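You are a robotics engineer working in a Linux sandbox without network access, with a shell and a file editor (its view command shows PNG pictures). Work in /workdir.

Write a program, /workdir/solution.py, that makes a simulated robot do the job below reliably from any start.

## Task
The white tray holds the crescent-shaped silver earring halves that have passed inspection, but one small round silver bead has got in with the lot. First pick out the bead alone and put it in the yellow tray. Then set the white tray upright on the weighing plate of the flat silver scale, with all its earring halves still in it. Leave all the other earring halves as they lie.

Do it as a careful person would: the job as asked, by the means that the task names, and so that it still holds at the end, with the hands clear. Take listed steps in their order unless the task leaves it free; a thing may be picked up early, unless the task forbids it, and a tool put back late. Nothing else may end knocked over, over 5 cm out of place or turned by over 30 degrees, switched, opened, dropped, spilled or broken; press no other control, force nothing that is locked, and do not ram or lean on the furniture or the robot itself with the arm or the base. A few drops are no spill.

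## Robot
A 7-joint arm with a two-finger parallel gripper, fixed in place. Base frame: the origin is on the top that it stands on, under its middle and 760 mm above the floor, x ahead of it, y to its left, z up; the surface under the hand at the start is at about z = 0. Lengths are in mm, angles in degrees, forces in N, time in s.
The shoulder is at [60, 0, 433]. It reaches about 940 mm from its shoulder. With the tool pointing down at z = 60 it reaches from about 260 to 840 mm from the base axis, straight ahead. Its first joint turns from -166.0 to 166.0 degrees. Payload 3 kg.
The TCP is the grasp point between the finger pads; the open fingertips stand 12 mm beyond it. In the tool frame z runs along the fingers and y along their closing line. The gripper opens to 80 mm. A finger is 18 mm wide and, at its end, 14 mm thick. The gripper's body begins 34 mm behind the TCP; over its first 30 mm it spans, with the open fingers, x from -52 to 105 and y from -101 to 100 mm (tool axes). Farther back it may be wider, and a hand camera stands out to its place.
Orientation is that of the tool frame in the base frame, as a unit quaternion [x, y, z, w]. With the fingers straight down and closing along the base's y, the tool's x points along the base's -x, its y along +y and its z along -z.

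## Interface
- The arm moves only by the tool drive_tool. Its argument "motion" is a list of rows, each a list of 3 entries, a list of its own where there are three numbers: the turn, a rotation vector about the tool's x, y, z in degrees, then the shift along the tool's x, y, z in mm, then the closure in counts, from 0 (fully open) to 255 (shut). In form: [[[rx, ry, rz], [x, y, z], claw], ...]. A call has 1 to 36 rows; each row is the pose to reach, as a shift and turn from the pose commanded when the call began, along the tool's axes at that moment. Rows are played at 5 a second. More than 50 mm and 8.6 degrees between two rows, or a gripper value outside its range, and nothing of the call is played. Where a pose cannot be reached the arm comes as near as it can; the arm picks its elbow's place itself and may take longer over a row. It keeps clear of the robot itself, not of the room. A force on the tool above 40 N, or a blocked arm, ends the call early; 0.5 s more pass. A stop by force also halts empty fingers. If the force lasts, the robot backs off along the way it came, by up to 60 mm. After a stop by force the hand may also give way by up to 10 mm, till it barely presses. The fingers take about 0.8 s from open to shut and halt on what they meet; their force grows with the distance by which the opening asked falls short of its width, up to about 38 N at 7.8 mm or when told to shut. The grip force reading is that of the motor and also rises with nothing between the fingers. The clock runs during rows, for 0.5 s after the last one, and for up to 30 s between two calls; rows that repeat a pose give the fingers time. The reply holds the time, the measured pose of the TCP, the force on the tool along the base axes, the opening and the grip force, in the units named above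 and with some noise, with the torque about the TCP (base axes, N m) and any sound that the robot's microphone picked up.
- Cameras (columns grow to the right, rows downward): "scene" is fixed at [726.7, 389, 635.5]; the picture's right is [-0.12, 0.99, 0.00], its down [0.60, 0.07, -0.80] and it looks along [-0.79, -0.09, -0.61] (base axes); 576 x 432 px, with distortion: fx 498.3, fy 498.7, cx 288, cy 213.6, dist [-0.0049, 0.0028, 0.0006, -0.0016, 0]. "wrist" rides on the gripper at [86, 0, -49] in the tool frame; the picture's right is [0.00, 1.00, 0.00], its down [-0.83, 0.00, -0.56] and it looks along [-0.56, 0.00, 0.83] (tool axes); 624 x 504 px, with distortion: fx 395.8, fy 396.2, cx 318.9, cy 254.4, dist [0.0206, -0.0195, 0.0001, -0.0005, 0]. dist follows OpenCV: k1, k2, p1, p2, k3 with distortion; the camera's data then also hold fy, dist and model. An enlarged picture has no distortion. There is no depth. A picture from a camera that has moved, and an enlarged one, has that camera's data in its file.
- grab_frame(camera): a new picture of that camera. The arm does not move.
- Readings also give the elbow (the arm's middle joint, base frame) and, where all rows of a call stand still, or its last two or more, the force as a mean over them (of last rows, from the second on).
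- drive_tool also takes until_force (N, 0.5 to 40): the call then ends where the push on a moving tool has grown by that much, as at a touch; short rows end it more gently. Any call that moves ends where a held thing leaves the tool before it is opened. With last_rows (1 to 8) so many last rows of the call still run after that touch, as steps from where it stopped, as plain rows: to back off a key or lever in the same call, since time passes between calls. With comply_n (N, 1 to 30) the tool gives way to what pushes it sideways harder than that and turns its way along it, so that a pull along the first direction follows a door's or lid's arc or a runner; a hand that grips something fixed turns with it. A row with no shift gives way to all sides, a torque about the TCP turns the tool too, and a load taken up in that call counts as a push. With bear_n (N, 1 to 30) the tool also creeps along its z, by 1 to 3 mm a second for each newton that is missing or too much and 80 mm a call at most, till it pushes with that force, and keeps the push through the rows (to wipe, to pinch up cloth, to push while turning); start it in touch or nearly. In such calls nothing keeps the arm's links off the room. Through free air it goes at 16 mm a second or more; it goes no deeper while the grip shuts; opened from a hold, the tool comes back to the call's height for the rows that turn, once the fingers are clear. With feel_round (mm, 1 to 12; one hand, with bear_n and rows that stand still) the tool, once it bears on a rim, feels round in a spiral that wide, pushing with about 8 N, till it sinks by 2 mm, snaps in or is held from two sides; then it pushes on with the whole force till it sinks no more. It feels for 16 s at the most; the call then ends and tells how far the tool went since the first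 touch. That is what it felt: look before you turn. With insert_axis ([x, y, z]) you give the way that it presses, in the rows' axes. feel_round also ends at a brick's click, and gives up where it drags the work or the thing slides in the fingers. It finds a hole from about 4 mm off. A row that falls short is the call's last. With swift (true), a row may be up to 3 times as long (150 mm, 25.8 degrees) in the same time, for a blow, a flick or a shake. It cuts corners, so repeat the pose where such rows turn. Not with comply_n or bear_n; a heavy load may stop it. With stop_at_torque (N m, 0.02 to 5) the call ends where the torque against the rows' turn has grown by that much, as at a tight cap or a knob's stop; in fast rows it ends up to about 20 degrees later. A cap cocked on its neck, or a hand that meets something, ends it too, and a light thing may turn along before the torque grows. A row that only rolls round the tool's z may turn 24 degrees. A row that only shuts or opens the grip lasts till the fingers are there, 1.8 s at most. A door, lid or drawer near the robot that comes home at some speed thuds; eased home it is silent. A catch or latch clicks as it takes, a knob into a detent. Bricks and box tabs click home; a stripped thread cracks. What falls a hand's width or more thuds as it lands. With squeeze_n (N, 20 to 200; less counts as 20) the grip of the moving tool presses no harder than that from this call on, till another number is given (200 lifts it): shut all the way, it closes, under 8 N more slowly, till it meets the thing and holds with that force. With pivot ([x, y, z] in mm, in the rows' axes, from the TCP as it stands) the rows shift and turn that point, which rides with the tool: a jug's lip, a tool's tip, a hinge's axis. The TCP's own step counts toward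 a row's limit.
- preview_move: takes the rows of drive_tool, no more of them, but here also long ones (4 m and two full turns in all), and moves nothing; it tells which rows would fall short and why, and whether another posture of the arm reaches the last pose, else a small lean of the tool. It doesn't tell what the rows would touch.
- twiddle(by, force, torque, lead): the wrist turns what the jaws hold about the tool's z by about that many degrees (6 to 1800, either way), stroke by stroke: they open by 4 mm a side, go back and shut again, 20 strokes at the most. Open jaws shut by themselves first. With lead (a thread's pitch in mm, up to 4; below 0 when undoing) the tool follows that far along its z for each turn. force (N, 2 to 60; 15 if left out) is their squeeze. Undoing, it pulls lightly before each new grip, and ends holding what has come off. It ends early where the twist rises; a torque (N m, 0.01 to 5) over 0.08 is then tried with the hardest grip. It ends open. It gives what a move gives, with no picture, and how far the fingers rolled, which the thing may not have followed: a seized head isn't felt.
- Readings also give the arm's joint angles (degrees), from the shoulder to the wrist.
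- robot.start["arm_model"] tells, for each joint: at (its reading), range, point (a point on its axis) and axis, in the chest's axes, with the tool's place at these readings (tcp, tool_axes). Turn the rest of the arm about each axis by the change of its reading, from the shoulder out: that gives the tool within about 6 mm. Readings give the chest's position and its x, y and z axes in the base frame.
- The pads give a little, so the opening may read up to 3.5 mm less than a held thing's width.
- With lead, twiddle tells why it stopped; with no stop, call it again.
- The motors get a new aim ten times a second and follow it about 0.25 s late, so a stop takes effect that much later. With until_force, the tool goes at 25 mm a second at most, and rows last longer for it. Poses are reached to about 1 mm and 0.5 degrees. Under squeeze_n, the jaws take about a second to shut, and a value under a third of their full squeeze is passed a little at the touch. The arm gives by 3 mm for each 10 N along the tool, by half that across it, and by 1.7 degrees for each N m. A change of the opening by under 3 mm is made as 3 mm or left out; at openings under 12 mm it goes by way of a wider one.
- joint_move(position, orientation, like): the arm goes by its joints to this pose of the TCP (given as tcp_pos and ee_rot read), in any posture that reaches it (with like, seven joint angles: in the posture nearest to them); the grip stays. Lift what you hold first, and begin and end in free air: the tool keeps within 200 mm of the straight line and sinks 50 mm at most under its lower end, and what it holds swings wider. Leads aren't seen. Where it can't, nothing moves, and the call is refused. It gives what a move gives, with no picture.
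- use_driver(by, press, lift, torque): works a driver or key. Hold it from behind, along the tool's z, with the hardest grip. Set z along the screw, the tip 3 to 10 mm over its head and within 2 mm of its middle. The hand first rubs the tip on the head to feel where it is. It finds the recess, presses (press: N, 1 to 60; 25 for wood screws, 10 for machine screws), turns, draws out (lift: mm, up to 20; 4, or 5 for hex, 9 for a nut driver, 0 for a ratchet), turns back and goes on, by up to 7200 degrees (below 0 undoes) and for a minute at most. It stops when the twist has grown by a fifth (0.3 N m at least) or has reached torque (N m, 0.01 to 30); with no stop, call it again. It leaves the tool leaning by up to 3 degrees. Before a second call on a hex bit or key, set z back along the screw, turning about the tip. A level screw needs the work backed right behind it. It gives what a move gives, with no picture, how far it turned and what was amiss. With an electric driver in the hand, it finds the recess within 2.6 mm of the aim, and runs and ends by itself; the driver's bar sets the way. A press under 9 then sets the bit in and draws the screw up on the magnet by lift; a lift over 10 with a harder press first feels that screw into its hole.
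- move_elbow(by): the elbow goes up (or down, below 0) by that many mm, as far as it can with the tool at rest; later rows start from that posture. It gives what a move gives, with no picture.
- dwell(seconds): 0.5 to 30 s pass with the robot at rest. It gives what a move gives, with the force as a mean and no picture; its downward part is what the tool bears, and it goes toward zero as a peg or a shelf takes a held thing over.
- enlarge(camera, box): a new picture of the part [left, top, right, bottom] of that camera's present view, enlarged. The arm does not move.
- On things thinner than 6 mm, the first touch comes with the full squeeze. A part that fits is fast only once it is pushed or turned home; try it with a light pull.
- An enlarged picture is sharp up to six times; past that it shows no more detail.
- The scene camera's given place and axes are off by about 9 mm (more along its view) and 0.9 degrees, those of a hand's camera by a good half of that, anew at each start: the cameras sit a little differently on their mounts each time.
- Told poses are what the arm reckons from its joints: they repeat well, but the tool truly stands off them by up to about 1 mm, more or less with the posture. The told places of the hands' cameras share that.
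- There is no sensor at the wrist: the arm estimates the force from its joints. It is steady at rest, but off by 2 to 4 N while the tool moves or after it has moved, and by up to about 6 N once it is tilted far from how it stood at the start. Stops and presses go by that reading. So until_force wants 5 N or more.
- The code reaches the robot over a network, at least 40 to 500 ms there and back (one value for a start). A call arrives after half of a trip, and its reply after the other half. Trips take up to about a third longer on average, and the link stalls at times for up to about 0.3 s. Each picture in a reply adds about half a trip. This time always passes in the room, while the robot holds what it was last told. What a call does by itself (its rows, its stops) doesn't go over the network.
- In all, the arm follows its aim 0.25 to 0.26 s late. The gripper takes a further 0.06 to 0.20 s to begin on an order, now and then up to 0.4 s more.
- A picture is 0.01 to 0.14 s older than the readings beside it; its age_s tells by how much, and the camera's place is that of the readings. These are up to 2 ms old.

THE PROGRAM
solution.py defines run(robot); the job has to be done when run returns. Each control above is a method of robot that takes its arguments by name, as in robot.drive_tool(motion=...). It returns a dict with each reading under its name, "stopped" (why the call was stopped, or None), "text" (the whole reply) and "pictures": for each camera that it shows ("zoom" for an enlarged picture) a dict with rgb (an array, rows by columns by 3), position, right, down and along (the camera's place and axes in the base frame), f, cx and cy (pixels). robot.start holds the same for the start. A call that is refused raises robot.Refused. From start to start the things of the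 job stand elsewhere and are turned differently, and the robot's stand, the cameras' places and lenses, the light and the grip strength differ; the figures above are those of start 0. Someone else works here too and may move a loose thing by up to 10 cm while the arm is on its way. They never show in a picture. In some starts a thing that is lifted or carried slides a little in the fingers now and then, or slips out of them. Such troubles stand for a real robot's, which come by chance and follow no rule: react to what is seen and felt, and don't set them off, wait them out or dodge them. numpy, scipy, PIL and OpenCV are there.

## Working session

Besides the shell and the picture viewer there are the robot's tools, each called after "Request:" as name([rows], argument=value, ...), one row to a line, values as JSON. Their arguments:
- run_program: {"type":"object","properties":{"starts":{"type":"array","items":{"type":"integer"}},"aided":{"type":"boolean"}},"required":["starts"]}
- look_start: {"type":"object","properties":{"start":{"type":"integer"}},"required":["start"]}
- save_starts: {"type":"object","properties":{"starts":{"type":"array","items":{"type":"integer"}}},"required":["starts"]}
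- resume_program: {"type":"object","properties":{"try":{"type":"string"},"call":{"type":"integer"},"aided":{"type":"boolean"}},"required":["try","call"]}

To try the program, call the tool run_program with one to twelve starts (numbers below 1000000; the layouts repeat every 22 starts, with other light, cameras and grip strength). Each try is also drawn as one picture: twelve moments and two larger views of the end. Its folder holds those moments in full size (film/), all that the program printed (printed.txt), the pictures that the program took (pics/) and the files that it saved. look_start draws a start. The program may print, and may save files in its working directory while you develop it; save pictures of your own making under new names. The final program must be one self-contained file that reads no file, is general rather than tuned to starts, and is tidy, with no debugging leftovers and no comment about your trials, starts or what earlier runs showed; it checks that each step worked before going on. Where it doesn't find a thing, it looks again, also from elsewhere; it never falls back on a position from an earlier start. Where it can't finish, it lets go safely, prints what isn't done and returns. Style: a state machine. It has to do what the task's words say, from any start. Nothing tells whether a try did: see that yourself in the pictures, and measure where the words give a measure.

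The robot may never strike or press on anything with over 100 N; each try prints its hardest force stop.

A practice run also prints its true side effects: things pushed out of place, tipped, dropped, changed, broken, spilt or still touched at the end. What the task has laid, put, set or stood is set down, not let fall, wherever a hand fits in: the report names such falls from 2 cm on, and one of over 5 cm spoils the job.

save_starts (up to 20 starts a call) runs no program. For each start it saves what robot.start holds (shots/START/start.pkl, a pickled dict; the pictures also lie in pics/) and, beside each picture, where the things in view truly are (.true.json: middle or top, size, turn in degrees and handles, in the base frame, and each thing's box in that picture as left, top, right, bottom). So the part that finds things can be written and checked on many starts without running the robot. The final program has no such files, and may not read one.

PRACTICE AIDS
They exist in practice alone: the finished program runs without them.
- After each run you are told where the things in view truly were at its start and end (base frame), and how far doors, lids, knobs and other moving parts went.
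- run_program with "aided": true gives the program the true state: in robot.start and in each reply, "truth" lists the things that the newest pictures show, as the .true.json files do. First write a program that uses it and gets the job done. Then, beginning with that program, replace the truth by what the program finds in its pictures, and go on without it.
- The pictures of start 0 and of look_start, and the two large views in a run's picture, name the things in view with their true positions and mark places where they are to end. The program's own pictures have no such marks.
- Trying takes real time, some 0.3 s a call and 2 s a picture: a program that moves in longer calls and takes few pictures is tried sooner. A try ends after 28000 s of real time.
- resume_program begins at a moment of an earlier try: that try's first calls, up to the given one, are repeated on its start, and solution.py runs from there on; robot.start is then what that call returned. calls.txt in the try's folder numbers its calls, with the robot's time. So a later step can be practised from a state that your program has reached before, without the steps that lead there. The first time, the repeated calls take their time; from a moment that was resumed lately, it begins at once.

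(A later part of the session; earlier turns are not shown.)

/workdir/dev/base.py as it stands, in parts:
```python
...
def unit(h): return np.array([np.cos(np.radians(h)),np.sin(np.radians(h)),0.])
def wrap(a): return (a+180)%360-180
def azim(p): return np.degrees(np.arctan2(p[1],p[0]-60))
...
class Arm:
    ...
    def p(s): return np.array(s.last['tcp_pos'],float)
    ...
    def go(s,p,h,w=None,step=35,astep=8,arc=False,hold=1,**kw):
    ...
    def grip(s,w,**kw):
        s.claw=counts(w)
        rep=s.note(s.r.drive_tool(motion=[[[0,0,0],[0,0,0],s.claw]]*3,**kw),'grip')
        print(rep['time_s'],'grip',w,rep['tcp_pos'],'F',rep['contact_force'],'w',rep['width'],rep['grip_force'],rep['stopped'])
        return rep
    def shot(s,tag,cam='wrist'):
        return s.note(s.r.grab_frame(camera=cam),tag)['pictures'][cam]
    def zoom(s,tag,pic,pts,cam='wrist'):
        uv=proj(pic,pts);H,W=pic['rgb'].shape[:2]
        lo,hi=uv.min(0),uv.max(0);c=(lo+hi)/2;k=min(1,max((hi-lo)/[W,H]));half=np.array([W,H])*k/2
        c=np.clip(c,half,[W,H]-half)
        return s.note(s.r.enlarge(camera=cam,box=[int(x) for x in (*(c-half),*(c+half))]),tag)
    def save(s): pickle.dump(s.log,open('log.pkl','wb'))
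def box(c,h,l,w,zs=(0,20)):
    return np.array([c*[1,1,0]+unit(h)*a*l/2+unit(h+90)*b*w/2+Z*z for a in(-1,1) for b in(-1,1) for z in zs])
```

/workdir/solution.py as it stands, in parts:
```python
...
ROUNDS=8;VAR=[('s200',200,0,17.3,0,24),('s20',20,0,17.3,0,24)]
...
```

View /tmp/a.png

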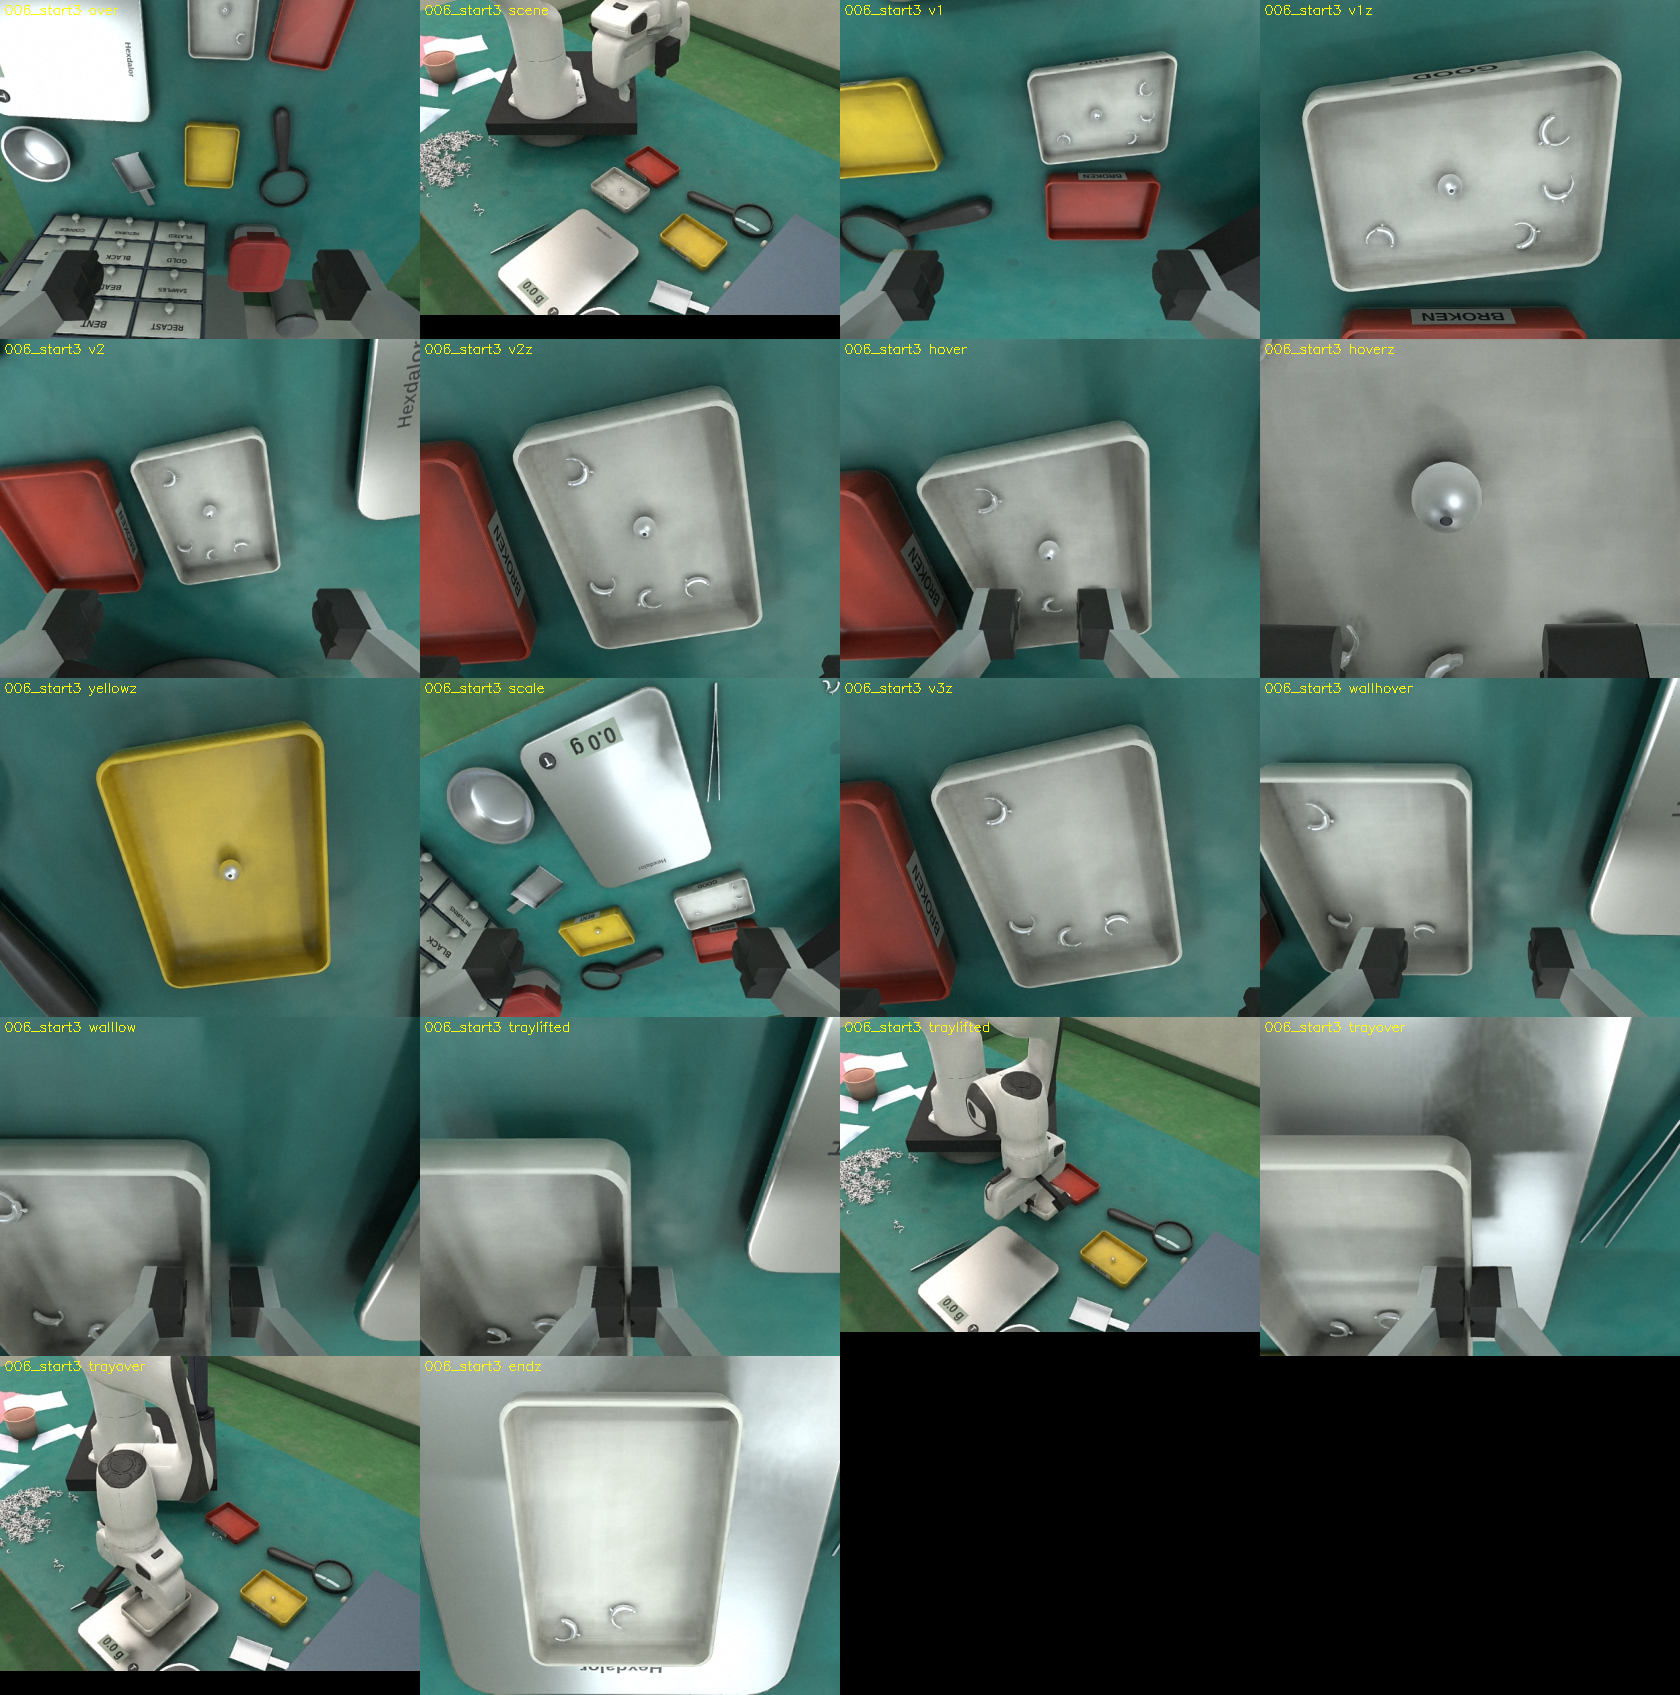

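```bash
cd /workdir && cat > dev/pinch2.py <<'EOF'
import builtins
_f=open('dbg.txt','w');_g=open('ev.txt','w')
def print(*a): builtins.print(*a,file=_f,flush=True)
def ev(*a): builtins.print(*a,file=_g,flush=True)
def run(robot):
    a=Arm(robot)
    def get(n):
        T=a.truth[n];c=np.array(T.get('centre',T.get('top')),float);h=T['yaw']
        if abs(wrap(h-azim(c)))>90:h+=180
        return c*[1,1,0],h
    def halves():
        c,h=get('good parts tray');r=a.log[-1][1]
        return sorted((int(round((t['centre']-c)@unit(h))),int(round((t['centre']-c)@unit(h+90))),int(wrap(t['yaw']-h)),int(t['tilt']>90)) for t in r['truth'] if 'set-aside' in t['name'])
    c,h=get('good parts tray');u=unit(azim(c));c0,h0=c-unit(h+90)*12,h
    a.go(a.p*[1,1,0]+Z*max(300,a.p[2]),a.heading)
    a.go(SH+u*350+Z*200,h,16,arc=True);a.go(c+u*10+Z*100,h);a.shot('t');ev(halves())
    for k in range(ROUNDS):
        name,sq,w,zg,along,lift,side=VAR[k%len(VAR)]
        if k==0: side=-1
        c,h=get('good parts tray');g=c+side*unit(h+90)*39+unit(h)*along
        a.go(g+Z*50,h,14);a.go(g+Z*zg,h,14,step=5,until_force=7);a.grip(w,squeeze_n=sq)
        out=[];z0=a.p[2];f=(a.last['width'],a.last['grip_force'])
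        g0=c0+side*unit(h0+90)*39+unit(h0)*along
        for q in (g+Z*(zg+lift),g0+Z*(zg+lift)+unit(h)*40,g0+Z*(zg+lift)):
            t=a.last['time_s'];rep=a.go(q,h0,step=8);a.shot('t');T=a.truth['good parts tray']
            out.append(f"{T['centre'][2]-10-a.p[2]+z0:.0f}/{T['tilt']}")
            if rep['stopped']: out.append('OUT');break
        else: a.go(a.p*[1,1,0]+Z*14,h0,step=4,until_force=6)
        a.grip(14);a.go(a.p*[1,1,0]+Z*60,a.heading);a.go(c+u*10+Z*100,h);a.shot('t')
        ev(name,side,f,' '.join(out),halves());a.log=a.log[-1:]
EOF
(cat dev/base.py; echo "ROUNDS=12;VAR=[('s20',20,0,17.5,0,28,-1)]"; cat dev/pinch2.py) > solution.py
```

```text
(no output)
```

Request:
run_program(starts=[3,6,10,12], aided=true)

```text
start 3: the program ran to its end; ended at 251 s after 172 calls; force stops 0; side effects: group half was pushed out of place; group half was pushed out of place; group half was pushed out of place; group half was pushed out of place; picture: runs/011_start3/film.png
truly, at the start (base frame, mm): silver bead middle [269.0, 181.0, 9.0], turned 45.0 degrees; bent parts tray middle [410.0, 321.0, 10.0], turned 46.0 degrees; good parts tray middle [269.0, 177.0, 10.0], turned 48.0 degrees; bench scale pan top [446.0, 97.0, 18.0], turned 47.0 degrees; set-aside earring half middle [272.0, 218.0, 5.0], turned -95.0 degrees; magnifying glass middle [329.0, 407.0, 9.0], turned 60.0 degrees; recast drawer middle [599.0, 451.0, 178.0], slid to 0.0 (shut 0.0, open 105.0); broken parts tray middle [195.0, 251.0, 10.0], turned 41.0 degrees; samples drawer middle [599.0, 451.0, 126.0], slid to 0.0 (shut 0.0, open 105.0); set-aside earring half middle [253.0, 140.0, 5.0], turned 45.0 degrees; parts shovel middle [536.0, 283.0, 7.0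], turned -23.0 degrees; bent drawer middle [666.0, 383.0, 178.0], slid to 0.0 (shut 0.0, open 105.0); lid middle [484.0, 548.0, 51.0], turned 49.0 degrees; gold drawer middle [599.0, 451.0, 74.0], slid to 0.0 (shut 0.0, open 105.0); beads drawer middle [666.0, 383.0, 126.0], slid to 0.0 (shut 0.0, open 105.0); bench scale middle [460.0, 85.0, 9.0], turned 47.0 degrees
truly, at the end (base frame, mm): silver bead middle [212.0, 206.0, 5.0], turned -93.0 degrees; bent parts tray middle [410.0, 321.0, 10.0], turned 46.0 degrees; good parts tray middle [279.0, 170.0, 10.0], turned 48.0 degrees; bench scale pan top [446.0, 97.0, 18.0], turned 47.0 degrees; set-aside earring half middle [233.0, 198.0, 1.0], turned 61.0 degrees; set-aside earring half middle [222.0, 174.0, 1.0], turned -167.0 degrees; set-aside earring half middle [219.0, 199.0, 1.0], turned 32.0 degrees; set-aside earring half middle [214.0, 197.0, 1.0], turned 106.0 degrees; broken parts tray middle [194.0, 251.0, 10.0], turned 41.0 degrees; bench scale middle [460.0, 85.0, 9.0], turned 47.0 degrees; tweezers leaf middle [404.0, -23.0, 4.0], turned to -0.0 degrees (shut 0.0, open 6.0); steel tweezers middle [394.0, -20.0, 4.0], turned 123.0 degrees; magnifying glass middle [329.0, 407.0, 9.0], turned 60.0 degrees; parts shovel middle [536.0, 283.0, 7.0], turned -23.0 degrees; bench scale tare button middle [560.0, 66.0, 19.0], slid to -0.0 (shut 0.0, open 2.0); rejected broken earring half middle [318.0, -118.0, 1.0], turned 175.0 degrees
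truly, parts that move: recast drawer slides from 0 (shut) to 105 (open) mm: 0 at the start, 0 to 0 on the way, 0 at the end; samples drawer slides from 0 (shut) to 105 (open) mm: 0 at the start, 0 to 0 on the way, 0 at the end; bent drawer slides from 0 (shut) to 105 (open) mm: 0 at the start, 0 to 0 on the way, 0 at the end; gold drawer slides from 0 (shut) to 105 (open) mm: 0 at the start, 0 to 0 on the way, 0 at the end; beads drawer slides from 0 (shut) to 105 (open) mm: 0 at the start, 0 to 0 on the way, 0 at the end; tweezers leaf turns from 0 (shut) to 6 (open) degrees: -0 at the start, -0 to -0 on the way, -0 at the end; bench scale tare button slides from 0 (shut) to 2 (open) mm: -0 at the start, -0 to -0 on the way, -0 at the end

start 6: the program ran to its end; ended at 223 s after 167 calls; force stops 0; side effects: group half was pushed out of place; group half was pushed out of place; group half was pushed out of place; group half was pushed out of place; picture: runs/011_start6/film.png
truly, at the start (base frame, mm): silver bead middle [304.0, 216.0, 9.0], turned 45.0 degrees; bent parts tray middle [389.0, 304.0, 10.0], turned 43.0 degrees; good parts tray middle [304.0, 212.0, 10.0], turned 48.0 degrees; bench scale pan top [482.0, 132.0, 18.0], turned 47.0 degrees; bench scale middle [495.0, 120.0, 9.0], turned 47.0 degrees; bench scale tare button middle [595.0, 102.0, 19.0], slid to -0.0 (shut 0.0, open 2.0); tweezers leaf middle [439.0, 12.0, 4.0], turned to -0.0 degrees (shut 0.0, open 6.0); steel tweezers middle [430.0, 15.0, 4.0], turned 123.0 degrees; steel weighing dish middle [640.0, 180.0, 15.0], turned 45.0 degrees; set-aside earring half middle [289.0, 175.0, 5.0], turned 45.0 degrees; set-aside earring half middle [270.0,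 189.0, 5.0], turned 115.0 degrees; parts shovel middle [572.0, 318.0, 7.0], turned -23.0 degrees; rose drawer middle [769.0, 351.0, 178.0], slid to 0.0 (shut 0.0, open 105.0); bent drawer middle [702.0, 419.0, 178.0], slid to 0.0 (shut 0.0, open 105.0); broken parts tray middle [230.0, 286.0, 10.0], turned 41.0 degrees; rings drawer middle [769.0, 351.0, 126.0], slid to 0.0 (shut 0.0, open 105.0)
truly, at the end (base frame, mm): bent parts tray middle [389.0, 304.0, 10.0], turned 43.0 degrees; good parts tray middle [313.0, 204.0, 15.0], turned 48.0 degrees; bench scale pan top [482.0, 132.0, 18.0], turned 47.0 degrees; set-aside earring half middle [271.0, 191.0, 7.0], turned 81.0 degrees; set-aside earring half middle [278.0, 248.0, 1.0], turned 134.0 degrees; set-aside earring half middle [238.0, 169.0, 1.0], turned 52.0 degrees; broken parts tray middle [230.0, 286.0, 10.0], turned 41.0 degrees; set-aside earring half middle [195.0, 197.0, 1.0], turned 68.0 degrees; bench scale middle [495.0, 120.0, 9.0], turned 47.0 degrees; steel tweezers middle [430.0, 15.0, 4.0], turned 123.0 degrees; magnifying glass middle [364.0, 442.0, 9.0], turned 60.0 degrees; parts shovel middle [572.0, 318.0, 7.0], turned -23.0 degrees; bench scale tare button middle [595.0, 102.0, 19.0], slid to -0.0 (shut 0.0, open 2.0); rejected broken earring half middle [354.0, -82.0, 1.0], turned 175.0 degrees; rejected broken earring half middle [352.0, -91.0, 1.0], turned 45.0 degrees; rejected broken earring half middle [354.0, -96.0, 2.0], turned 92.0 degrees
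truly, parts that move: bench scale tare button slides from 0 (shut) to 2 (open) mm: -0 at the start, -0 to -0 on the way, -0 at the end; tweezers leaf turns from 0 (shut) to 6 (open) degrees: -0 at the start, -0 to -0 on the way, -0 at the end; rose drawer slides from 0 (shut) to 105 (open) mm: 0 at the start, 0 to 0 on the way, 0 at the end; bent drawer slides from 0 (shut) to 105 (open) mm: 0 at the start, 0 to 0 on the way, 0 at the end; rings drawer slides from 0 (shut) to 105 (open) mm: 0 at the start, 0 to 0 on the way, 0 at the end; beads drawer slides from 0 (shut) to 105 (open) mm: 0 at the start, 0 to 0 on the way, 0 at the end; plated drawer slides from 0 (shut) to 105 (open) mm: 0 at the start, 0 to 0 on the way, 0 at the end; black drawer slides from 0 (shut) to 105 (open) mm: 0 at the start, 0 to 0 on the way, 0 at the end

start 10: the program ran to its end; ended at 224 s after 171 calls; force stops 0; side effects: group half was pushed out of place; group half was pushed out of place; group half was pushed out of place; group half was pushed out of place; picture: runs/011_start10/film.png
truly, at the start (base frame, mm): silver bead middle [304.0, 216.0, 9.0], turned 45.0 degrees; bent parts tray middle [389.0, 304.0, 10.0], turned 43.0 degrees; good parts tray middle [304.0, 212.0, 10.0], turned 48.0 degrees; bench scale pan top [482.0, 132.0, 18.0], turned 47.0 degrees; magnifying glass middle [364.0, 442.0, 9.0], turned 60.0 degrees; broken parts tray middle [230.0, 286.0, 10.0], turned 41.0 degrees; set-aside earring half middle [308.0, 253.0, 5.0], turned -95.0 degrees; lid middle [520.0, 583.0, 51.0], turned 49.0 degrees; recast drawer middle [634.0, 486.0, 178.0], slid to 0.0 (shut 0.0, open 105.0); set-aside earring half middle [263.0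, 213.0, 5.0], turned -165.0 degrees; packing box middle [520.0, 583.0, 26.0], turned 49.0 degrees; samples drawer middle [634.0, 486.0, 126.0], slid to 0.0 (shut 0.0, open 105.0); set-aside earring half middle [270.0, 189.0, 5.0], turned 115.0 degrees; set-aside earring half middle [289.0, 175.0, 5.0], turned 45.0 degrees; gold drawer middle [634.0, 486.0, 74.0], slid to 0.0 (shut 0.0, open 105.0)
truly, at the end (base frame, mm): silver bead middle [275.0, 253.0, 4.0], turned 66.0 degrees; bent parts tray middle [389.0, 304.0, 10.0], turned 43.0 degrees; good parts tray middle [313.0, 204.0, 10.0], turned 48.0 degrees; set-aside earring half middle [264.0, 184.0, 5.0], turned 5.0 degrees; set-aside earring half middle [299.0, 265.0, 1.0], turned -40.0 degrees; set-aside earring half middle [255.0, 212.0, 1.0], turned -110.0 degrees; set-aside earring half middle [220.0, 208.0, 1.0], turned 41.0 degrees; broken parts tray middle [230.0, 286.0, 10.0], turned 41.0 degrees; bench scale middle [495.0, 120.0, 9.0], turned 47.0 degrees; tweezers leaf middle [439.0, 12.0, 4.0], turned to -0.0 degrees (shut 0.0, open 6.0); steel tweezers middle [430.0, 15.0, 4.0], turned 123.0 degrees; magnifying glass middle [364.0, 442.0, 9.0], turned 60.0 degrees; parts shovel middle [572.0, 318.0, 7.0], turned -23.0 degrees; rejected broken earring half middle [354.0, -82.0, 1.0], turned 175.0 degrees; rejected broken earring half middle [364.0, -81.0, 1.0], turned -115.0 degrees; rejected broken earring half middle [352.0, -91.0, 1.0], turned 45.0 degrees
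truly, parts that move: recast drawer slides from 0 (shut) to 105 (open) mm: 0 at the start, 0 to 0 on the way, 0 at the end; samples drawer slides from 0 (shut) to 105 (open) mm: 0 at the start, 0 to 0 on the way, 0 at the end; gold drawer slides from 0 (shut) to 105 (open) mm: 0 at the start, 0 to 0 on the way, 0 at the end; tweezers leaf turns from 0 (shut) to 6 (open) degrees: -0 at the start, -0 to -0 on the way, -0 at the end; bench scale tare button slides from 0 (shut) to 2 (open) mm: -0 at the start, -0 to -0 on the way, -0 at the end; plated drawer slides from 0 (shut) to 105 (open) mm: 0 at the start, 0 to 0 on the way, 0 at the end; returns drawer slides from 0 (shut) to 105 (open) mm: 0 at the start, 0 to 0 on the way, 0 at the end

start 12: the program ran to its end; ended at 285 s after 167 calls; force stops 0; side effects: group half was pushed out of place; picture: runs/011_start12/film.png
truly, at the start (base frame, mm): silver bead middle [304.0, 216.0, 9.0], turned 45.0 degrees; bent parts tray middle [389.0, 304.0, 10.0], turned 43.0 degrees; good parts tray middle [304.0, 212.0, 10.0], turned 48.0 degrees; bench scale pan top [482.0, 132.0, 18.0], turned 47.0 degrees; broken parts tray middle [230.0, 286.0, 10.0], turned 41.0 degrees; magnifying glass middle [364.0, 442.0, 9.0], turned 60.0 degrees; set-aside earring half middle [308.0, 253.0, 5.0], turned -95.0 degrees; set-aside earring half middle [270.0, 189.0, 5.0], turned 115.0 degrees; set-aside earring half middle [289.0, 175.0, 5.0], turned 45.0 degrees
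truly, at the end (base frame, mm): silver bead middle [284.0, 168.0, 9.0], turned -104.0 degrees; bent parts tray middle [389.0, 304.0, 10.0], turned 43.0 degrees; good parts tray middle [313.0, 204.0, 10.0], turned 48.0 degrees; bench scale pan top [482.0, 132.0, 18.0], turned 47.0 degrees; set-aside earring half middle [313.0, 238.0, 5.0], turned -106.0 degrees; set-aside earring half middle [280.0, 179.0, 5.0], turned 123.0 degrees; set-aside earring half middle [294.0, 160.0, 5.0], turned 52.0 degrees; set-aside earring half middle [261.0, 190.0, 5.0], turned -98.0 degrees; broken parts tray middle [230.0, 286.0, 10.0], turned 41.0 degrees; bench scale middle [495.0, 120.0, 9.0], turned 47.0 degrees; tweezers leaf middle [439.0, 12.0, 4.0], turned to -0.0 degrees (shut 0.0, open 6.0); steel tweezers middle [430.0, 15.0, 4.0], turned 123.0 degrees; magnifying glass middle [364.0, 442.0, 9.0], turned 60.0 degrees; parts shovel middle [572.0, 318.0, 7.0], turned -23.0 degrees; bench scale tare button middle [595.0, 102.0, 19.0], slid to -0.0 (shut 0.0, open 2.0); rejected broken earring half middle [354.0, -82.0, 1.0], turned 175.0 degrees
truly, parts that move: tweezers leaf turns from 0 (shut) to 6 (open) degrees: -0 at the start, -0 to -0 on the way, -0 at the end; bench scale tare button slides from 0 (shut) to 2 (open) mm: -0 at the start, -0 to -0 on the way, -0 at the end; recast drawer slides from 0 (shut) to 105 (open) mm: 0 at the start, 0 to 0 on the way, 0 at the end; samples drawer slides from 0 (shut) to 105 (open) mm: 0 at the start, 0 to 0 on the way, 0 at the end; plated drawer slides from 0 (shut) to 105 (open) mm: 0 at the start, 0 to 0 on the way, 0 at the end; gold drawer slides from 0 (shut) to 105 (open) mm: 0 at the start, 0 to 0 on the way, 0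 at the end
```

```bash
cd /workdir && for s in 3 6 10 12; do echo == $s; cat runs/011_start$s/ev.txt; done
```

```text
== 3
[(-41, 11, 67, 0), (-38, -13, -3, 0), (-27, 30, 147, 0), (32, 25, -143, 0)]
s20 -1 (2.4, 20.5) -1/0 -5/1 -6/1 [(-42, 30, -70, 1), (-38, -3, 5, 0), (-20, 67, 62, 0), (-7, 53, 13, 1)]
s20 -1 (2.4, 21.4) 0/0 0/0 -0/0 [(-42, 31, -70, 1), (-37, -2, 5, 0), (-22, 68, 62, 0), (-9, 54, 13, 1)]
s20 -1 (2.4, 20.7) -0/0 -1/1 -0/0 [(-42, 31, -70, 1), (-38, -3, 5, 0), (-23, 67, 62, 0), (-10, 53, 13, 1)]
s20 -1 (2.4, 21.3) -1/0 0/0 -0/0 [(-42, 30, -70, 1), (-37, -4, 5, 0), (-21, 68, 62, 0), (-8, 54, 13, 1)]
s20 -1 (2.4, 21.1) 0/0 0/0 0/0 [(-42, 31, -70, 1), (-37, -2, 5, 0), (-22, 68, 62, 0), (-9, 54, 13, 1)]
s20 -1 (2.4, 21.5) -0/0 -6/1 -6/1 [(-42, 30, -70, 1), (-37, -2, 5, 0), (-21, 66, 62, 0), (-8, 52, 13, 1)]
s20 -1 (2.4, 21.3) -1/0 -1/0 -4/0 [(-35, 43, 145, 1), (-30, 23, -47, 0), (-21, 67, 62, 0), (-9, 53, 13, 1)]
s20 -1 (2.4, 21.1) -0/0 0/0 -0/0 [(-33, 44, 144, 1), (-19, 68, 61, 0), (-14, 65, 1, 1), (-7, 54, 12, 1)]
s20 -1 (2.4, 21.8) -1/0 -0/0 -0/0 [(-35, 44, 145, 1), (-22, 68, 62, 0), (-16, 65, 2, 1), (-9, 54, 13, 1)]
s20 -1 (2.4, 21.3) -2/1 -1/1 -1/0 [(-33, 46, 145, 1), (-21, 68, 62, 0), (-15, 65, 2, 1), (-8, 54, 13, 1)]
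s20 -1 (2.4, 21.8) 0/0 -0/0 -0/1 [(-34, 45, 145, 1), (-21, 67, 62, 0), (-16, 64, 2, 1), (-9, 53, 13, 1)]
s20 -1 (2.4, 20.6) -1/0 -1/0 -1/0 [(-35, 45, 145, 1), (-23, 66, 58, 0), (-19, 64, -16, 1), (-10, 53, 13, 1)]
== 6
[(-40, 10, 67, 0), (-38, -14, -3, 0), (-26, 30, 147, 0), (33, 24, -143, 0)]
s20 -1 (2.4, 19.7) 0/0 1/0 -0/0 [(-40, 10, 67, 0), (-37, -13, -3, 0), (-27, 31, 147, 0), (32, 25, -143, 0)]
s20 -1 (2.4, 20.2) 0/0 0/0 0/0 [(-40, 11, 67, 0), (-37, -12, -3, 0), (-27, 31, 147, 0), (32, 25, -143, 0)]
s20 -1 (2.4, 20.1) -4/0 -5/1 -5/0 [(-40, 10, 67, 0), (-38, -14, -3, 0), (-27, 30, 146, 0), (33, 24, -143, 0)]
s20 -1 (2.4, 20.3) -1/0 -1/0 -1/0 [(-42, 33, -51, 1), (-40, -4, 6, 0), (-37, 29, 144, 1), (8, 52, 114, 1)]
s20 -1 (2.4, 20.3) -28/0 OUT [(-41, 34, -51, 1), (-39, -1, 6, 0), (-35, 29, 145, 1), (10, 56, 114, 1)]
s20 -1 (2.4, 19.7) -1/1 -1/1 -2/1 [(-42, 28, 162, 0), (-41, 2, -14, 1), (-37, 20, -14, 0), (10, 55, 86, 1)]
s20 -1 (2.8, 20.5) 3/4 3/3 3/4 [(-43, 26, 162, 0), (-42, 2, -14, 1), (-37, 18, -14, 0), (8, 56, 86, 1)]
s20 -1 (2.8, 20.6) 2/2 2/2 2/3 [(-42, 0, -13, 1), (-42, 23, 163, 0), (-37, 16, -13, 0), (8, 56, 87, 1)]
s20 -1 (2.8, 20.8) 1/3 1/3 2/3 [(-85, 82, 20, 1), (-45, 25, 79, 1), (-44, 19, -8, 1), (9, 55, 86, 1)]
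s20 -1 (2.8, 20.5) 2/2 3/3 3/2 [(-82, 84, 19, 1), (-45, 21, 89, 1), (-44, 17, -9, 1), (11, 55, 85, 1)]
s20 -1 (2.8, 20.9) 1/3 1/4 2/4 [(-85, 82, 20, 1), (-77, 32, 4, 0), (-48, 25, 37, 1), (9, 55, 86, 1)]
s20 -1 (2.8, 20.9) 2/3 2/3 2/3 [(-84, 83, 20, 1), (-76, 32, 4, 0), (-38, 23, 33, 1), (9, 55, 86, 1)]
== 10
[(-40, 10, 67, 0), (-38, -14, -3, 0), (-27, 31, 147, 0), (33, 24, -143, 0)]
s20 -1 (2.4, 26.0) 0/0 0/1 0/0 [(-40, 11, 67, 0), (-37, -12, -3, 0), (-27, 31, 147, 0), (32, 25, -143, 0)]
s20 -1 (2.4, 25.9) -2/1 -2/1 -2/1 [(-38, -2, 10, 0), (-34, 44, -157, 0), (-28, 26, -148, 0), (10, 60, 1, 0)]
s20 -1 (2.5, 26.1) 0/0 1/0 0/0 [(-38, -2, 10, 0), (-34, 44, -157, 0), (-28, 26, -148, 0), (10, 60, 1, 0)]
s20 -1 (2.5, 26.1) 1/0 0/0 -0/0 [(-38, -2, 10, 0), (-33, 44, -158, 0), (-27, 27, -148, 0), (11, 61, 1, 0)]
s20 -1 (2.4, 25.9) 0/0 0/0 0/0 [(-38, -2, 10, 0), (-33, 44, -157, 0), (-27, 27, -148, 0), (11, 61, 1, 0)]
s20 -1 (2.4, 26.0) 1/0 -0/0 0/0 [(-38, -2, 10, 0), (-34, 48, -159, 0), (-27, 27, -148, 0), (10, 61, 1, 0)]
s20 -1 (2.4, 25.8) -1/1 -2/1 -2/1 [(-59, 71, -7, 1), (-38, 18, 15, 0), (-32, 46, -159, 0), (37, 44, -110, 0)]
s20 -1 (2.5, 26.1) -0/0 0/0 -2/0 [(-59, 72, -7, 1), (-37, 19, 15, 0), (-33, 48, -158, 0), (36, 45, -111, 0)]
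s20 -1 (2.4, 25.6) 0/0 -15/13 -28/0 OUT [(-62, 73, -7, 1), (-48, 23, -43, 0), (-36, 50, -158, 0), (33, 53, -88, 0)]
s20 -1 (2.4, 26.3) -1/0 0/1 -1/0 [(-59, 72, -7, 1), (-48, 23, -43, 0), (-33, 48, -158, 0), (36, 51, -88, 0)]
s20 -1 (2.4, 26.2) 0/0 -2/1 -3/0 [(-59, 71, -7, 1), (-48, 23, -43, 0), (-32, 48, -158, 0), (37, 50, -88, 0)]
s20 -1 (2.4, 26.3) -0/0 -0/0 -0/0 [(-59, 72, -7, 1), (-48, 23, -43, 0), (-33, 48, -158, 0), (36, 51, -88, 0)]
== 12
[(-40, 10, 67, 0), (-38, -14, -3, 0), (-26, 30, 147, 0), (33, 24, -143, 0)]
s20 -1 (2.7, 22.0) -0/0 0/0 -1/0 [(-40, 10, 67, 0), (-38, -14, -3, 0), (-26, 30, 147, 0), (33, 24, -143, 0)]
s20 -1 (2.7, 21.8) -0/0 0/0 0/0 [(-39, 11, 67, 0), (-38, -14, -3, 0), (-27, 30, 143, 0), (33, 24, -143, 0)]
s20 -1 (2.7, 21.8) -1/0 -0/0 0/1 [(-40, 10, 67, 0), (-38, -14, -3, 0), (-27, 30, 143, 0), (33, 24, -144, 0)]
s20 -1 (2.7, 21.6) -0/1 -0/0 -0/0 [(-40, 10, 67, 0), (-38, -14, -3, 0), (-27, 30, 143, 0), (33, 24, -143, 0)]
s20 -1 (2.7, 21.6) -0/1 1/0 0/0 [(-40, 10, 67, 0), (-38, -14, -3, 0), (-28, 29, 143, 0), (32, 24, -143, 0)]
s20 -1 (2.7, 22.1) -0/0 -0/0 0/1 [(-40, 10, 67, 0), (-38, -14, -3, 0), (-27, 30, 143, 0), (32, 24, -144, 0)]
s20 -1 (2.7, 21.8) -0/0 -0/0 -0/0 [(-40, 10, 67, 0), (-38, -14, -3, 0), (-27, 30, 143, 0), (33, 24, -143, 0)]
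s20 -1 (2.7, 22.5) -1/0 -0/0 -0/0 [(-40, 10, 67, 0), (-38, -14, -3, 0), (-27, 30, 143, 0), (33, 24, -143, 0)]
s20 -1 (2.7, 21.8) 0/0 -15/13 -16/13 [(-47, 29, -143, 0), (-45, -17, 5, 0), (-41, 8, 75, 0), (25, 23, -154, 0)]
s20 -1 (2.7, 21.9) -0/0 -0/0 -1/0 [(-46, 30, -143, 0), (-45, -16, 5, 0), (-40, 8, 75, 0), (25, 23, -154, 0)]
s20 -1 (2.7, 21.6) -28/0 OUT [(-46, 30, -146, 0), (-45, -15, 4, 0), (-41, 9, 75, 0), (25, 23, -155, 0)]
s20 -1 (2.7, 22.1) -5/2 -5/3 -5/2 [(-45, -15, 4, 0), (-45, 29, -146, 0), (-41, 8, 75, 0), (25, 23, -154, 0)]
```

```bash
cd /workdir && ls runs/006_start3 runs/006_start3/film | head -40; python3 - <<'EOF'
import pickle,numpy as np,glob
def unit(h): return np.array([np.cos(np.radians(h)),np.sin(np.radians(h)),0.])
wrap=lambda a:(a+180)%360-180
for r in sorted(glob.glob('runs/00[56]_*')):
    log=pickle.load(open(r+'/log.pkl','rb'))
    for tag,rep,last,T in log:
        if tag in('v3z','endz'):
            W=T['good parts tray'];c=np.array(W['centre']);h=W['yaw']
            print(r,tag,W['centre'],h,W['tilt'],sorted((int(round((t['centre']-c)@unit(h))),int(round((t['centre']-c)@unit(h+90))),int(wrap(t['yaw']-h)),int(t['tilt']>90)) for t in rep['truth'] if 'set-aside' in t['name']))
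EOF
```

```text
runs/006_start3:
calls.txt
dbg.txt
film
film.png
log.pkl
pics
printed.txt
solution.py

runs/006_start3/film:
00_0s.png
01_4s.png
02_17s.png
03_25s.png
04_30s.png
05_44s.png
06_49s.png
07_54s.png
08_59s.png
09_60s.png
10_70s.png
11_70s.png
runs/005_start0 v3z [65.0, 315.0, 10.0] 93.0 0 [(-40, 10, 67, 0), (-38, -13, -3, 0), (-26, 30, 147, 0), (32, 24, -143, 0)]
runs/005_start0 endz [247.0, 384.0, 28.0] 2.0 0 [(-41, 9, 67, 0), (-39, -14, -3, 0), (-27, 30, 147, 0), (32, 25, -143, 0)]
runs/005_start4 v3z [177.0, -198.0, 10.0] -42.0 0 [(-40, 10, 67, 0), (-38, -14, -3, 0), (-27, 31, 147, 0), (32, 25, -143, 0)]
runs/005_start4 endz [96.0, -376.0, 28.0] -133.0 0 [(-40, 11, 67, 0), (-38, -14, -3, 0), (-27, 30, 146, 0), (33, 25, -143, 0)]
runs/005_start5 v3z [269.0, 177.0, 10.0] 48.0 0 [(-41, 11, 67, 0), (-38, -13, -3, 0), (-27, 30, 147, 0), (32, 25, -143, 0)]
runs/005_start5 endz [446.0, 96.0, 28.0] -43.0 0 [(-41, 10, 67, 0), (-38, -14, -3, 0), (-27, 31, 146, 0), (33, 25, -143, 0)]
runs/006_start1 v3z [65.0, 315.0, 10.0] 93.0 0 [(-40, 10, 67, 0), (-38, -13, -3, 0), (-26, 30, 147, 0), (32, 24, -143, 0)]
runs/006_start1 endz [247.0, 383.0, 28.0] 2.0 0 [(-40, 10, 67, 0), (-37, -13, -3, 0), (-27, 31, 147, 0), (33, 25, -143, 0)]
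runs/006_start10 v3z [304.0, 212.0, 10.0] 48.0 0 [(-40, 10, 67, 0), (-38, -14, -3, 0), (-27, 31, 147, 0), (33, 24, -143, 0)]
runs/006_start10 endz [482.0, 131.0, 28.0] -43.0 0 [(-231, -44, 69, 1), (-39, -6, -3, 0), (-39, 26, 85, 0), (-28, 22, 160, 0)]
runs/006_start11 v3z [269.0, 177.0, 10.0] 48.0 0 [(-41, 11, 67, 0), (-38, -13, -3, 0), (-27, 30, 147, 0), (32, 25, -143, 0)]
runs/006_start11 endz [445.0, 98.0, 28.0] -43.0 0 [(-40, 11, 67, 0), (-37, -13, -3, 0), (-26, 31, 147, 0), (33, 26, -143, 0)]
runs/006_start12 v3z [304.0, 212.0, 10.0] 48.0 0 [(-40, 10, 67, 0), (-38, -14, -3, 0), (-26, 30, 147, 0), (33, 24, -143, 0)]
runs/006_start12 endz [479.0, 135.0, 28.0] -43.0 0 [(-46, 30, -91, 1), (-45, 31, 99, 0), (-44, -7, -3, 0), (26, 32, -143, 0)]
runs/006_start2 v3z [304.0, 212.0, 10.0] 48.0 0 [(-40, 10, 67, 0), (-38, -14, -3, 0), (-26, 30, 147, 0), (33, 24, -143, 0)]
runs/006_start2 endz [481.0, 132.0, 28.0] -43.0 0 [(-40, 9, 67, 0), (-37, -14, -3, 0), (-27, 30, 148, 0), (33, 25, -142, 0)]
runs/006_start23 v3z [65.0, 315.0, 10.0] 93.0 0 [(-26, 30, 147, 0), (32, 25, -143, 0)]
runs/006_start23 endz [65.0, 315.0, 10.0] 93.0 0 [(-26, 30, 147, 0), (32, 25, -143, 0)]
runs/006_start26 v3z [177.0, -198.0, 10.0] -42.0 0 [(-40, 10, 67, 0), (-38, -14, -3, 0), (-27, 31, 147, 0), (32, 25, -143, 0)]
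runs/006_start26 endz [97.0, -376.0, 28.0] -133.0 0 [(-40, 11, 67, 0), (-37, -13, -3, 0), (-26, 31, 147, 0), (33, 25, -143, 0)]
runs/006_start3 v3z [269.0, 177.0, 10.0] 48.0 0 [(-41, 11, 67, 0), (-38, -13, -3, 0), (-27, 30, 147, 0), (32, 25, -143, 0)]
runs/006_start3 endz [446.0, 97.0, 28.0] -43.0 0 [(-239, -68, -63, 1), (-237, -51, 160, 0), (-45, 26, -70, 1), (-38, -1, 16, 0)]
runs/006_start6 v3z [304.0, 212.0, 10.0] 48.0 0 [(-40, 10, 67, 0), (-38, -14, -3, 0), (-26, 30, 147, 0), (33, 24, -143, 0)]
runs/006_start7 v3z [257.0, 190.0, 10.0] 50.0 0 [(-41, 9, 67, 0), (-38, -15, -3, 0), (-27, 29, 147, 0), (32, 23, -143, 0)]
runs/006_start7 endz [446.0, 97.0, 28.0] -43.0 0 [(-41, 10, 67, 0), (-39, -14, -3, 0), (-27, 30, 147, 0), (33, 24, -144, 0)]
runs/006_start8 v3z [304.0, 212.0, 10.0] 48.0 0 [(-40, 10, 67, 0), (-38, -14, -3, 0), (-26, 30, 147, 0), (33, 24, -143, 0)]
runs/006_start8 endz [482.0, 132.0, 28.0] -43.0 0 [(-41, 10, 67, 0), (-38, -14, -3, 0), (-27, 30, 147, 0), (32, 24, -143, 0)]
runs/006_start9 v3z [269.0, 177.0, 10.0] 48.0 0 [(-41, 11, 67, 0), (-38, -13, -3, 0), (-27, 30, 147, 0), (32, 25, -143, 0)]
runs/006_start9 endz [446.0, 96.0, 28.0] -43.0 0 [(-40, 11, 67, 0), (-37, -13, -3, 0), (-27, 31, 147, 0), (33, 25, -143, 0)]
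```

```bash
cd /workdir && cat > dev/halftest.py <<'EOF'
import builtins
_f=open('dbg.txt','w');_g=open('ev.txt','w')
def print(*a): builtins.print(*a,file=_f,flush=True)
def ev(*a): builtins.print(*a,file=_g,flush=True)
def run(robot):
    a=Arm(robot)
    try: job(a)
    finally: a.save()
def job(a):
    def get(n):
        T=a.truth[n];c=np.array(T.get('centre',T.get('top')),float);h=T['yaw']
        if abs(wrap(h-azim(c)))>90:h+=180
        return c*[1,1,0],h
    def halves():
        c,h=get('good parts tray');r=a.log[-1][1]
        return sorted((int(round((t['centre']-c)@unit(h))),int(round((t['centre']-c)@unit(h+90))),int(wrap(t['yaw']-h)),int(t['tilt']>90)) for t in r['truth'] if 'set-aside' in t['name'])
    c,h=get('good parts tray');u=unit(azim(c));az=azim(c)
    a.go(a.p*[1,1,0]+Z*max(300,a.p[2]),a.heading)
    a.go(SH+u*350+Z*200,h,22,arc=True);a.go(c+u*10+Z*100,h);a.shot('t');ev(halves())
    b=np.array(a.truth['silver bead']['centre'],float)*[1,1,0]
    a.go(b+Z*48,h);a.go(b+Z*17.2,h,step=5,until_force=7);a.grip(0,squeeze_n=20);a.go(b+Z*44,h,step=8)
    y,hy=get('bent parts tray');a.go(y+Z*44,azim(y)-5,step=20);a.go(y+Z*12,a.heading,step=4,until_force=6);a.grip(22);a.go(y+Z*60,a.heading)
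    # half at (32,25): out on to the mat, back in, turned
    q=c+unit(h)*32+unit(h+90)*25
    hh=h-20
    a.grip(20);a.go(q+Z*50,h-90+45);
    q=c+unit(h)*-38+unit(h+90)*-14
    a.go(q+Z*50,h);a.go(q+Z*12,h,step=4,until_force=6);a.go(a.p+Z*1,h);a.shot('halflow');a.grip(0,squeeze_n=20);ev('half',a.last['width'],a.p);a.go(q+Z*45,h,step=8);a.shot('halfup')
    m=c-unit(h+90)*66
    a.go(m+Z*45,h);a.go(m+Z*8,h,step=4,until_force=6);a.grip(20);a.go(m+Z*50,h);p=a.shot('mat');a.zoom('matz',p,box(m,h,50,50,(0,)));ev(halves())
    a.go(m+Z*8,h,step=4,until_force=6);ev(a.p);a.go(a.p+Z*0.7,h);a.grip(0,squeeze_n=20);ev('half',a.last['width'],a.p);a.go(m+Z*45,h,step=8)
    q=c+unit(h)*5+unit(h+90)*5
    a.go(q+Z*45,h-60);a.go(q+Z*12,h-60,step=4,until_force=6);a.grip(20);a.go(q+Z*60,h-60);a.go(c+u*10+Z*100,h);a.shot('t');ev(halves())
    s,hs=get('bench scale pan');c,h=get('good parts tray')
    g=c-unit(h+90)*39
    a.go(g+Z*50,h,16);a.go(g+Z*17.5,h,step=5,until_force=7);a.grip(0,squeeze_n=20);a.go(g+Z*45,h,step=8)
    h2=h+wrap(hs-90-h);g2=s+Rot.from_euler('z',h2-h,degrees=True).apply(g-c)
    a.go(g2+Z*45,h2,step=14,astep=5);a.go(g2+Z*30,h2,step=3,until_force=6);a.grip(16);a.go(a.p+Z*35,h2,step=10);a.go(s+Z*150,h2,80);a.shot('end');ev(halves())
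EOF
cat dev/base.py dev/halftest.py > solution.py
```

```text
(no output)
```

Request:
run_program(starts=[2], aided=true)

```text
start 2: the program ran to its end; ended at 77 s after 47 calls; force stops 0; side effects: none; picture: runs/012_start2/film.png
truly, at the start (base frame, mm): silver bead middle [304.0, 216.0, 9.0], turned 45.0 degrees; bent parts tray middle [411.0, 310.0, 10.0], turned -130.0 degrees; good parts tray middle [304.0, 212.0, 10.0], turned 48.0 degrees; bench scale pan top [482.0, 132.0, 18.0], turned 47.0 degrees; recast drawer middle [635.0, 486.0, 178.0], slid to 0.0 (shut 0.0, open 105.0); bent drawer middle [702.0, 419.0, 178.0], slid to 0.0 (shut 0.0, open 105.0); samples drawer middle [635.0, 486.0, 126.0], slid to 0.0 (shut 0.0, open 105.0); beads drawer middle [702.0, 419.0, 126.0], slid to 0.0 (shut 0.0, open 105.0); parts shovel middle [572.0, 318.0, 7.0], turned -23.0 degrees; rose drawer middle [769.0, 351.0, 178.0], slid to 0.0 (shut 0.0, open 105.0); small parts chest middle [704.0, 421.0, 108.0], turned -45.0 degrees; gold drawer middle [635.0, 486.0, 74.0], slid to 0.0 (shut 0.0, open 105.0); black drawer middle [702.0, 419.0, 74.0], slid to 0.0 (shut 0.0, open 105.0); rings drawer middle [769.0, 351.0, 126.0], slid to 0.0 (shut 0.0, open 105.0); magnifying glass middle [364.0, 442.0, 9.0], turned 60.0 degrees; bench scale middle [495.0, 120.0, 9.0], turned 47.0 degrees
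truly, at the end (base frame, mm): silver bead middle [411.0, 311.0, 9.0], turned 34.0 degrees; bent parts tray middle [411.0, 310.0, 10.0], turned -130.0 degrees; good parts tray middle [481.0, 131.0, 28.0], turned -43.0 degrees; bench scale pan top [482.0, 132.0, 18.0], turned 47.0 degrees; set-aside earring half middle [446.0, 147.0, 23.0], turned -46.0 degrees; set-aside earring half middle [523.0, 128.0, 23.0], turned 175.0 degrees; set-aside earring half middle [459.0, 166.0, 23.0], turned 24.0 degrees; set-aside earring half middle [483.0, 171.0, 23.0], turned 103.0 degrees; bench scale middle [495.0, 120.0, 9.0], turned 47.0 degrees; bench scale tare button middle [595.0, 102.0, 19.0], slid to -0.0 (shut 0.0, open 2.0); tweezers leaf middle [439.0, 12.0, 4.0], turned to -0.0 degrees (shut 0.0, open 6.0); steel tweezers middle [430.0, 15.0, 4.0], turned 123.0 degrees; steel weighing dish middle [640.0, 180.0, 15.0], turned 45.0 degrees; parts shovel middle [572.0, 318.0, 7.0], turned -23.0 degrees; broken parts tray middle [230.0, 286.0, 10.0], turned 41.0 degrees; beads drawer middle [702.0, 419.0, 126.0], slid to 0.0 (shut 0.0, open 105.0)
truly, parts that move: recast drawer slides from 0 (shut) to 105 (open) mm: 0 at the start, 0 to 0 on the way, 0 at the end; bent drawer slides from 0 (shut) to 105 (open) mm: 0 at the start, 0 to 0 on the way, 0 at the end; samples drawer slides from 0 (shut) to 105 (open) mm: 0 at the start, 0 to 0 on the way, 0 at the end; beads drawer slides from 0 (shut) to 105 (open) mm: 0 at the start, 0 to 0 on the way, 0 at the end; rose drawer slides from 0 (shut) to 105 (open) mm: 0 at the start, 0 to 0 on the way, 0 at the end; gold drawer slides from 0 (shut) to 105 (open) mm: 0 at the start, 0 to 0 on the way, 0 at the end; black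 drawer slides from 0 (shut) to 105 (open) mm: 0 at the start, 0 to 0 on the way, 0 at the end; rings drawer slides from 0 (shut) to 105 (open) mm: 0 at the start, 0 to 0 on the way, 0 at the end
```

```bash
cd /workdir && cat runs/012_start2/ev.txt
```

```text
[(-40, 10, 67, 0), (-38, -14, -3, 0), (-26, 30, 147, 0), (33, 24, -143, 0)]
half 0.0 [289.4 174.8  33.4]
[(-40, 10, 67, 0), (-38, -14, -3, 0), (-27, 30, 147, 0), (32, 25, -143, 0)]
[352.9 167.9  12.5]
half 0.0 [353.  167.9  13.3]
[(-39, 11, 67, 0), (-36, -13, -3, 0), (-26, 32, 147, 0), (33, 26, -142, 0)]
[(-40, 11, 67, 0), (-37, -12, -3, 0), (-26, 31, 146, 0), (33, 26, -142, 0)]
```

```bash
cd /workdir && sed -i 's/q=c+unit(h)\*-38+unit(h+90)\*-14/q=c+unit(h)*-40+unit(h+90)*10/; s/a.grip(20);a.go(q+Z\*50,h-90+45);/a.grip(18)/' dev/halftest.py && cat dev/base.py dev/halftest.py > solution.py
```

```text
(no output)
```

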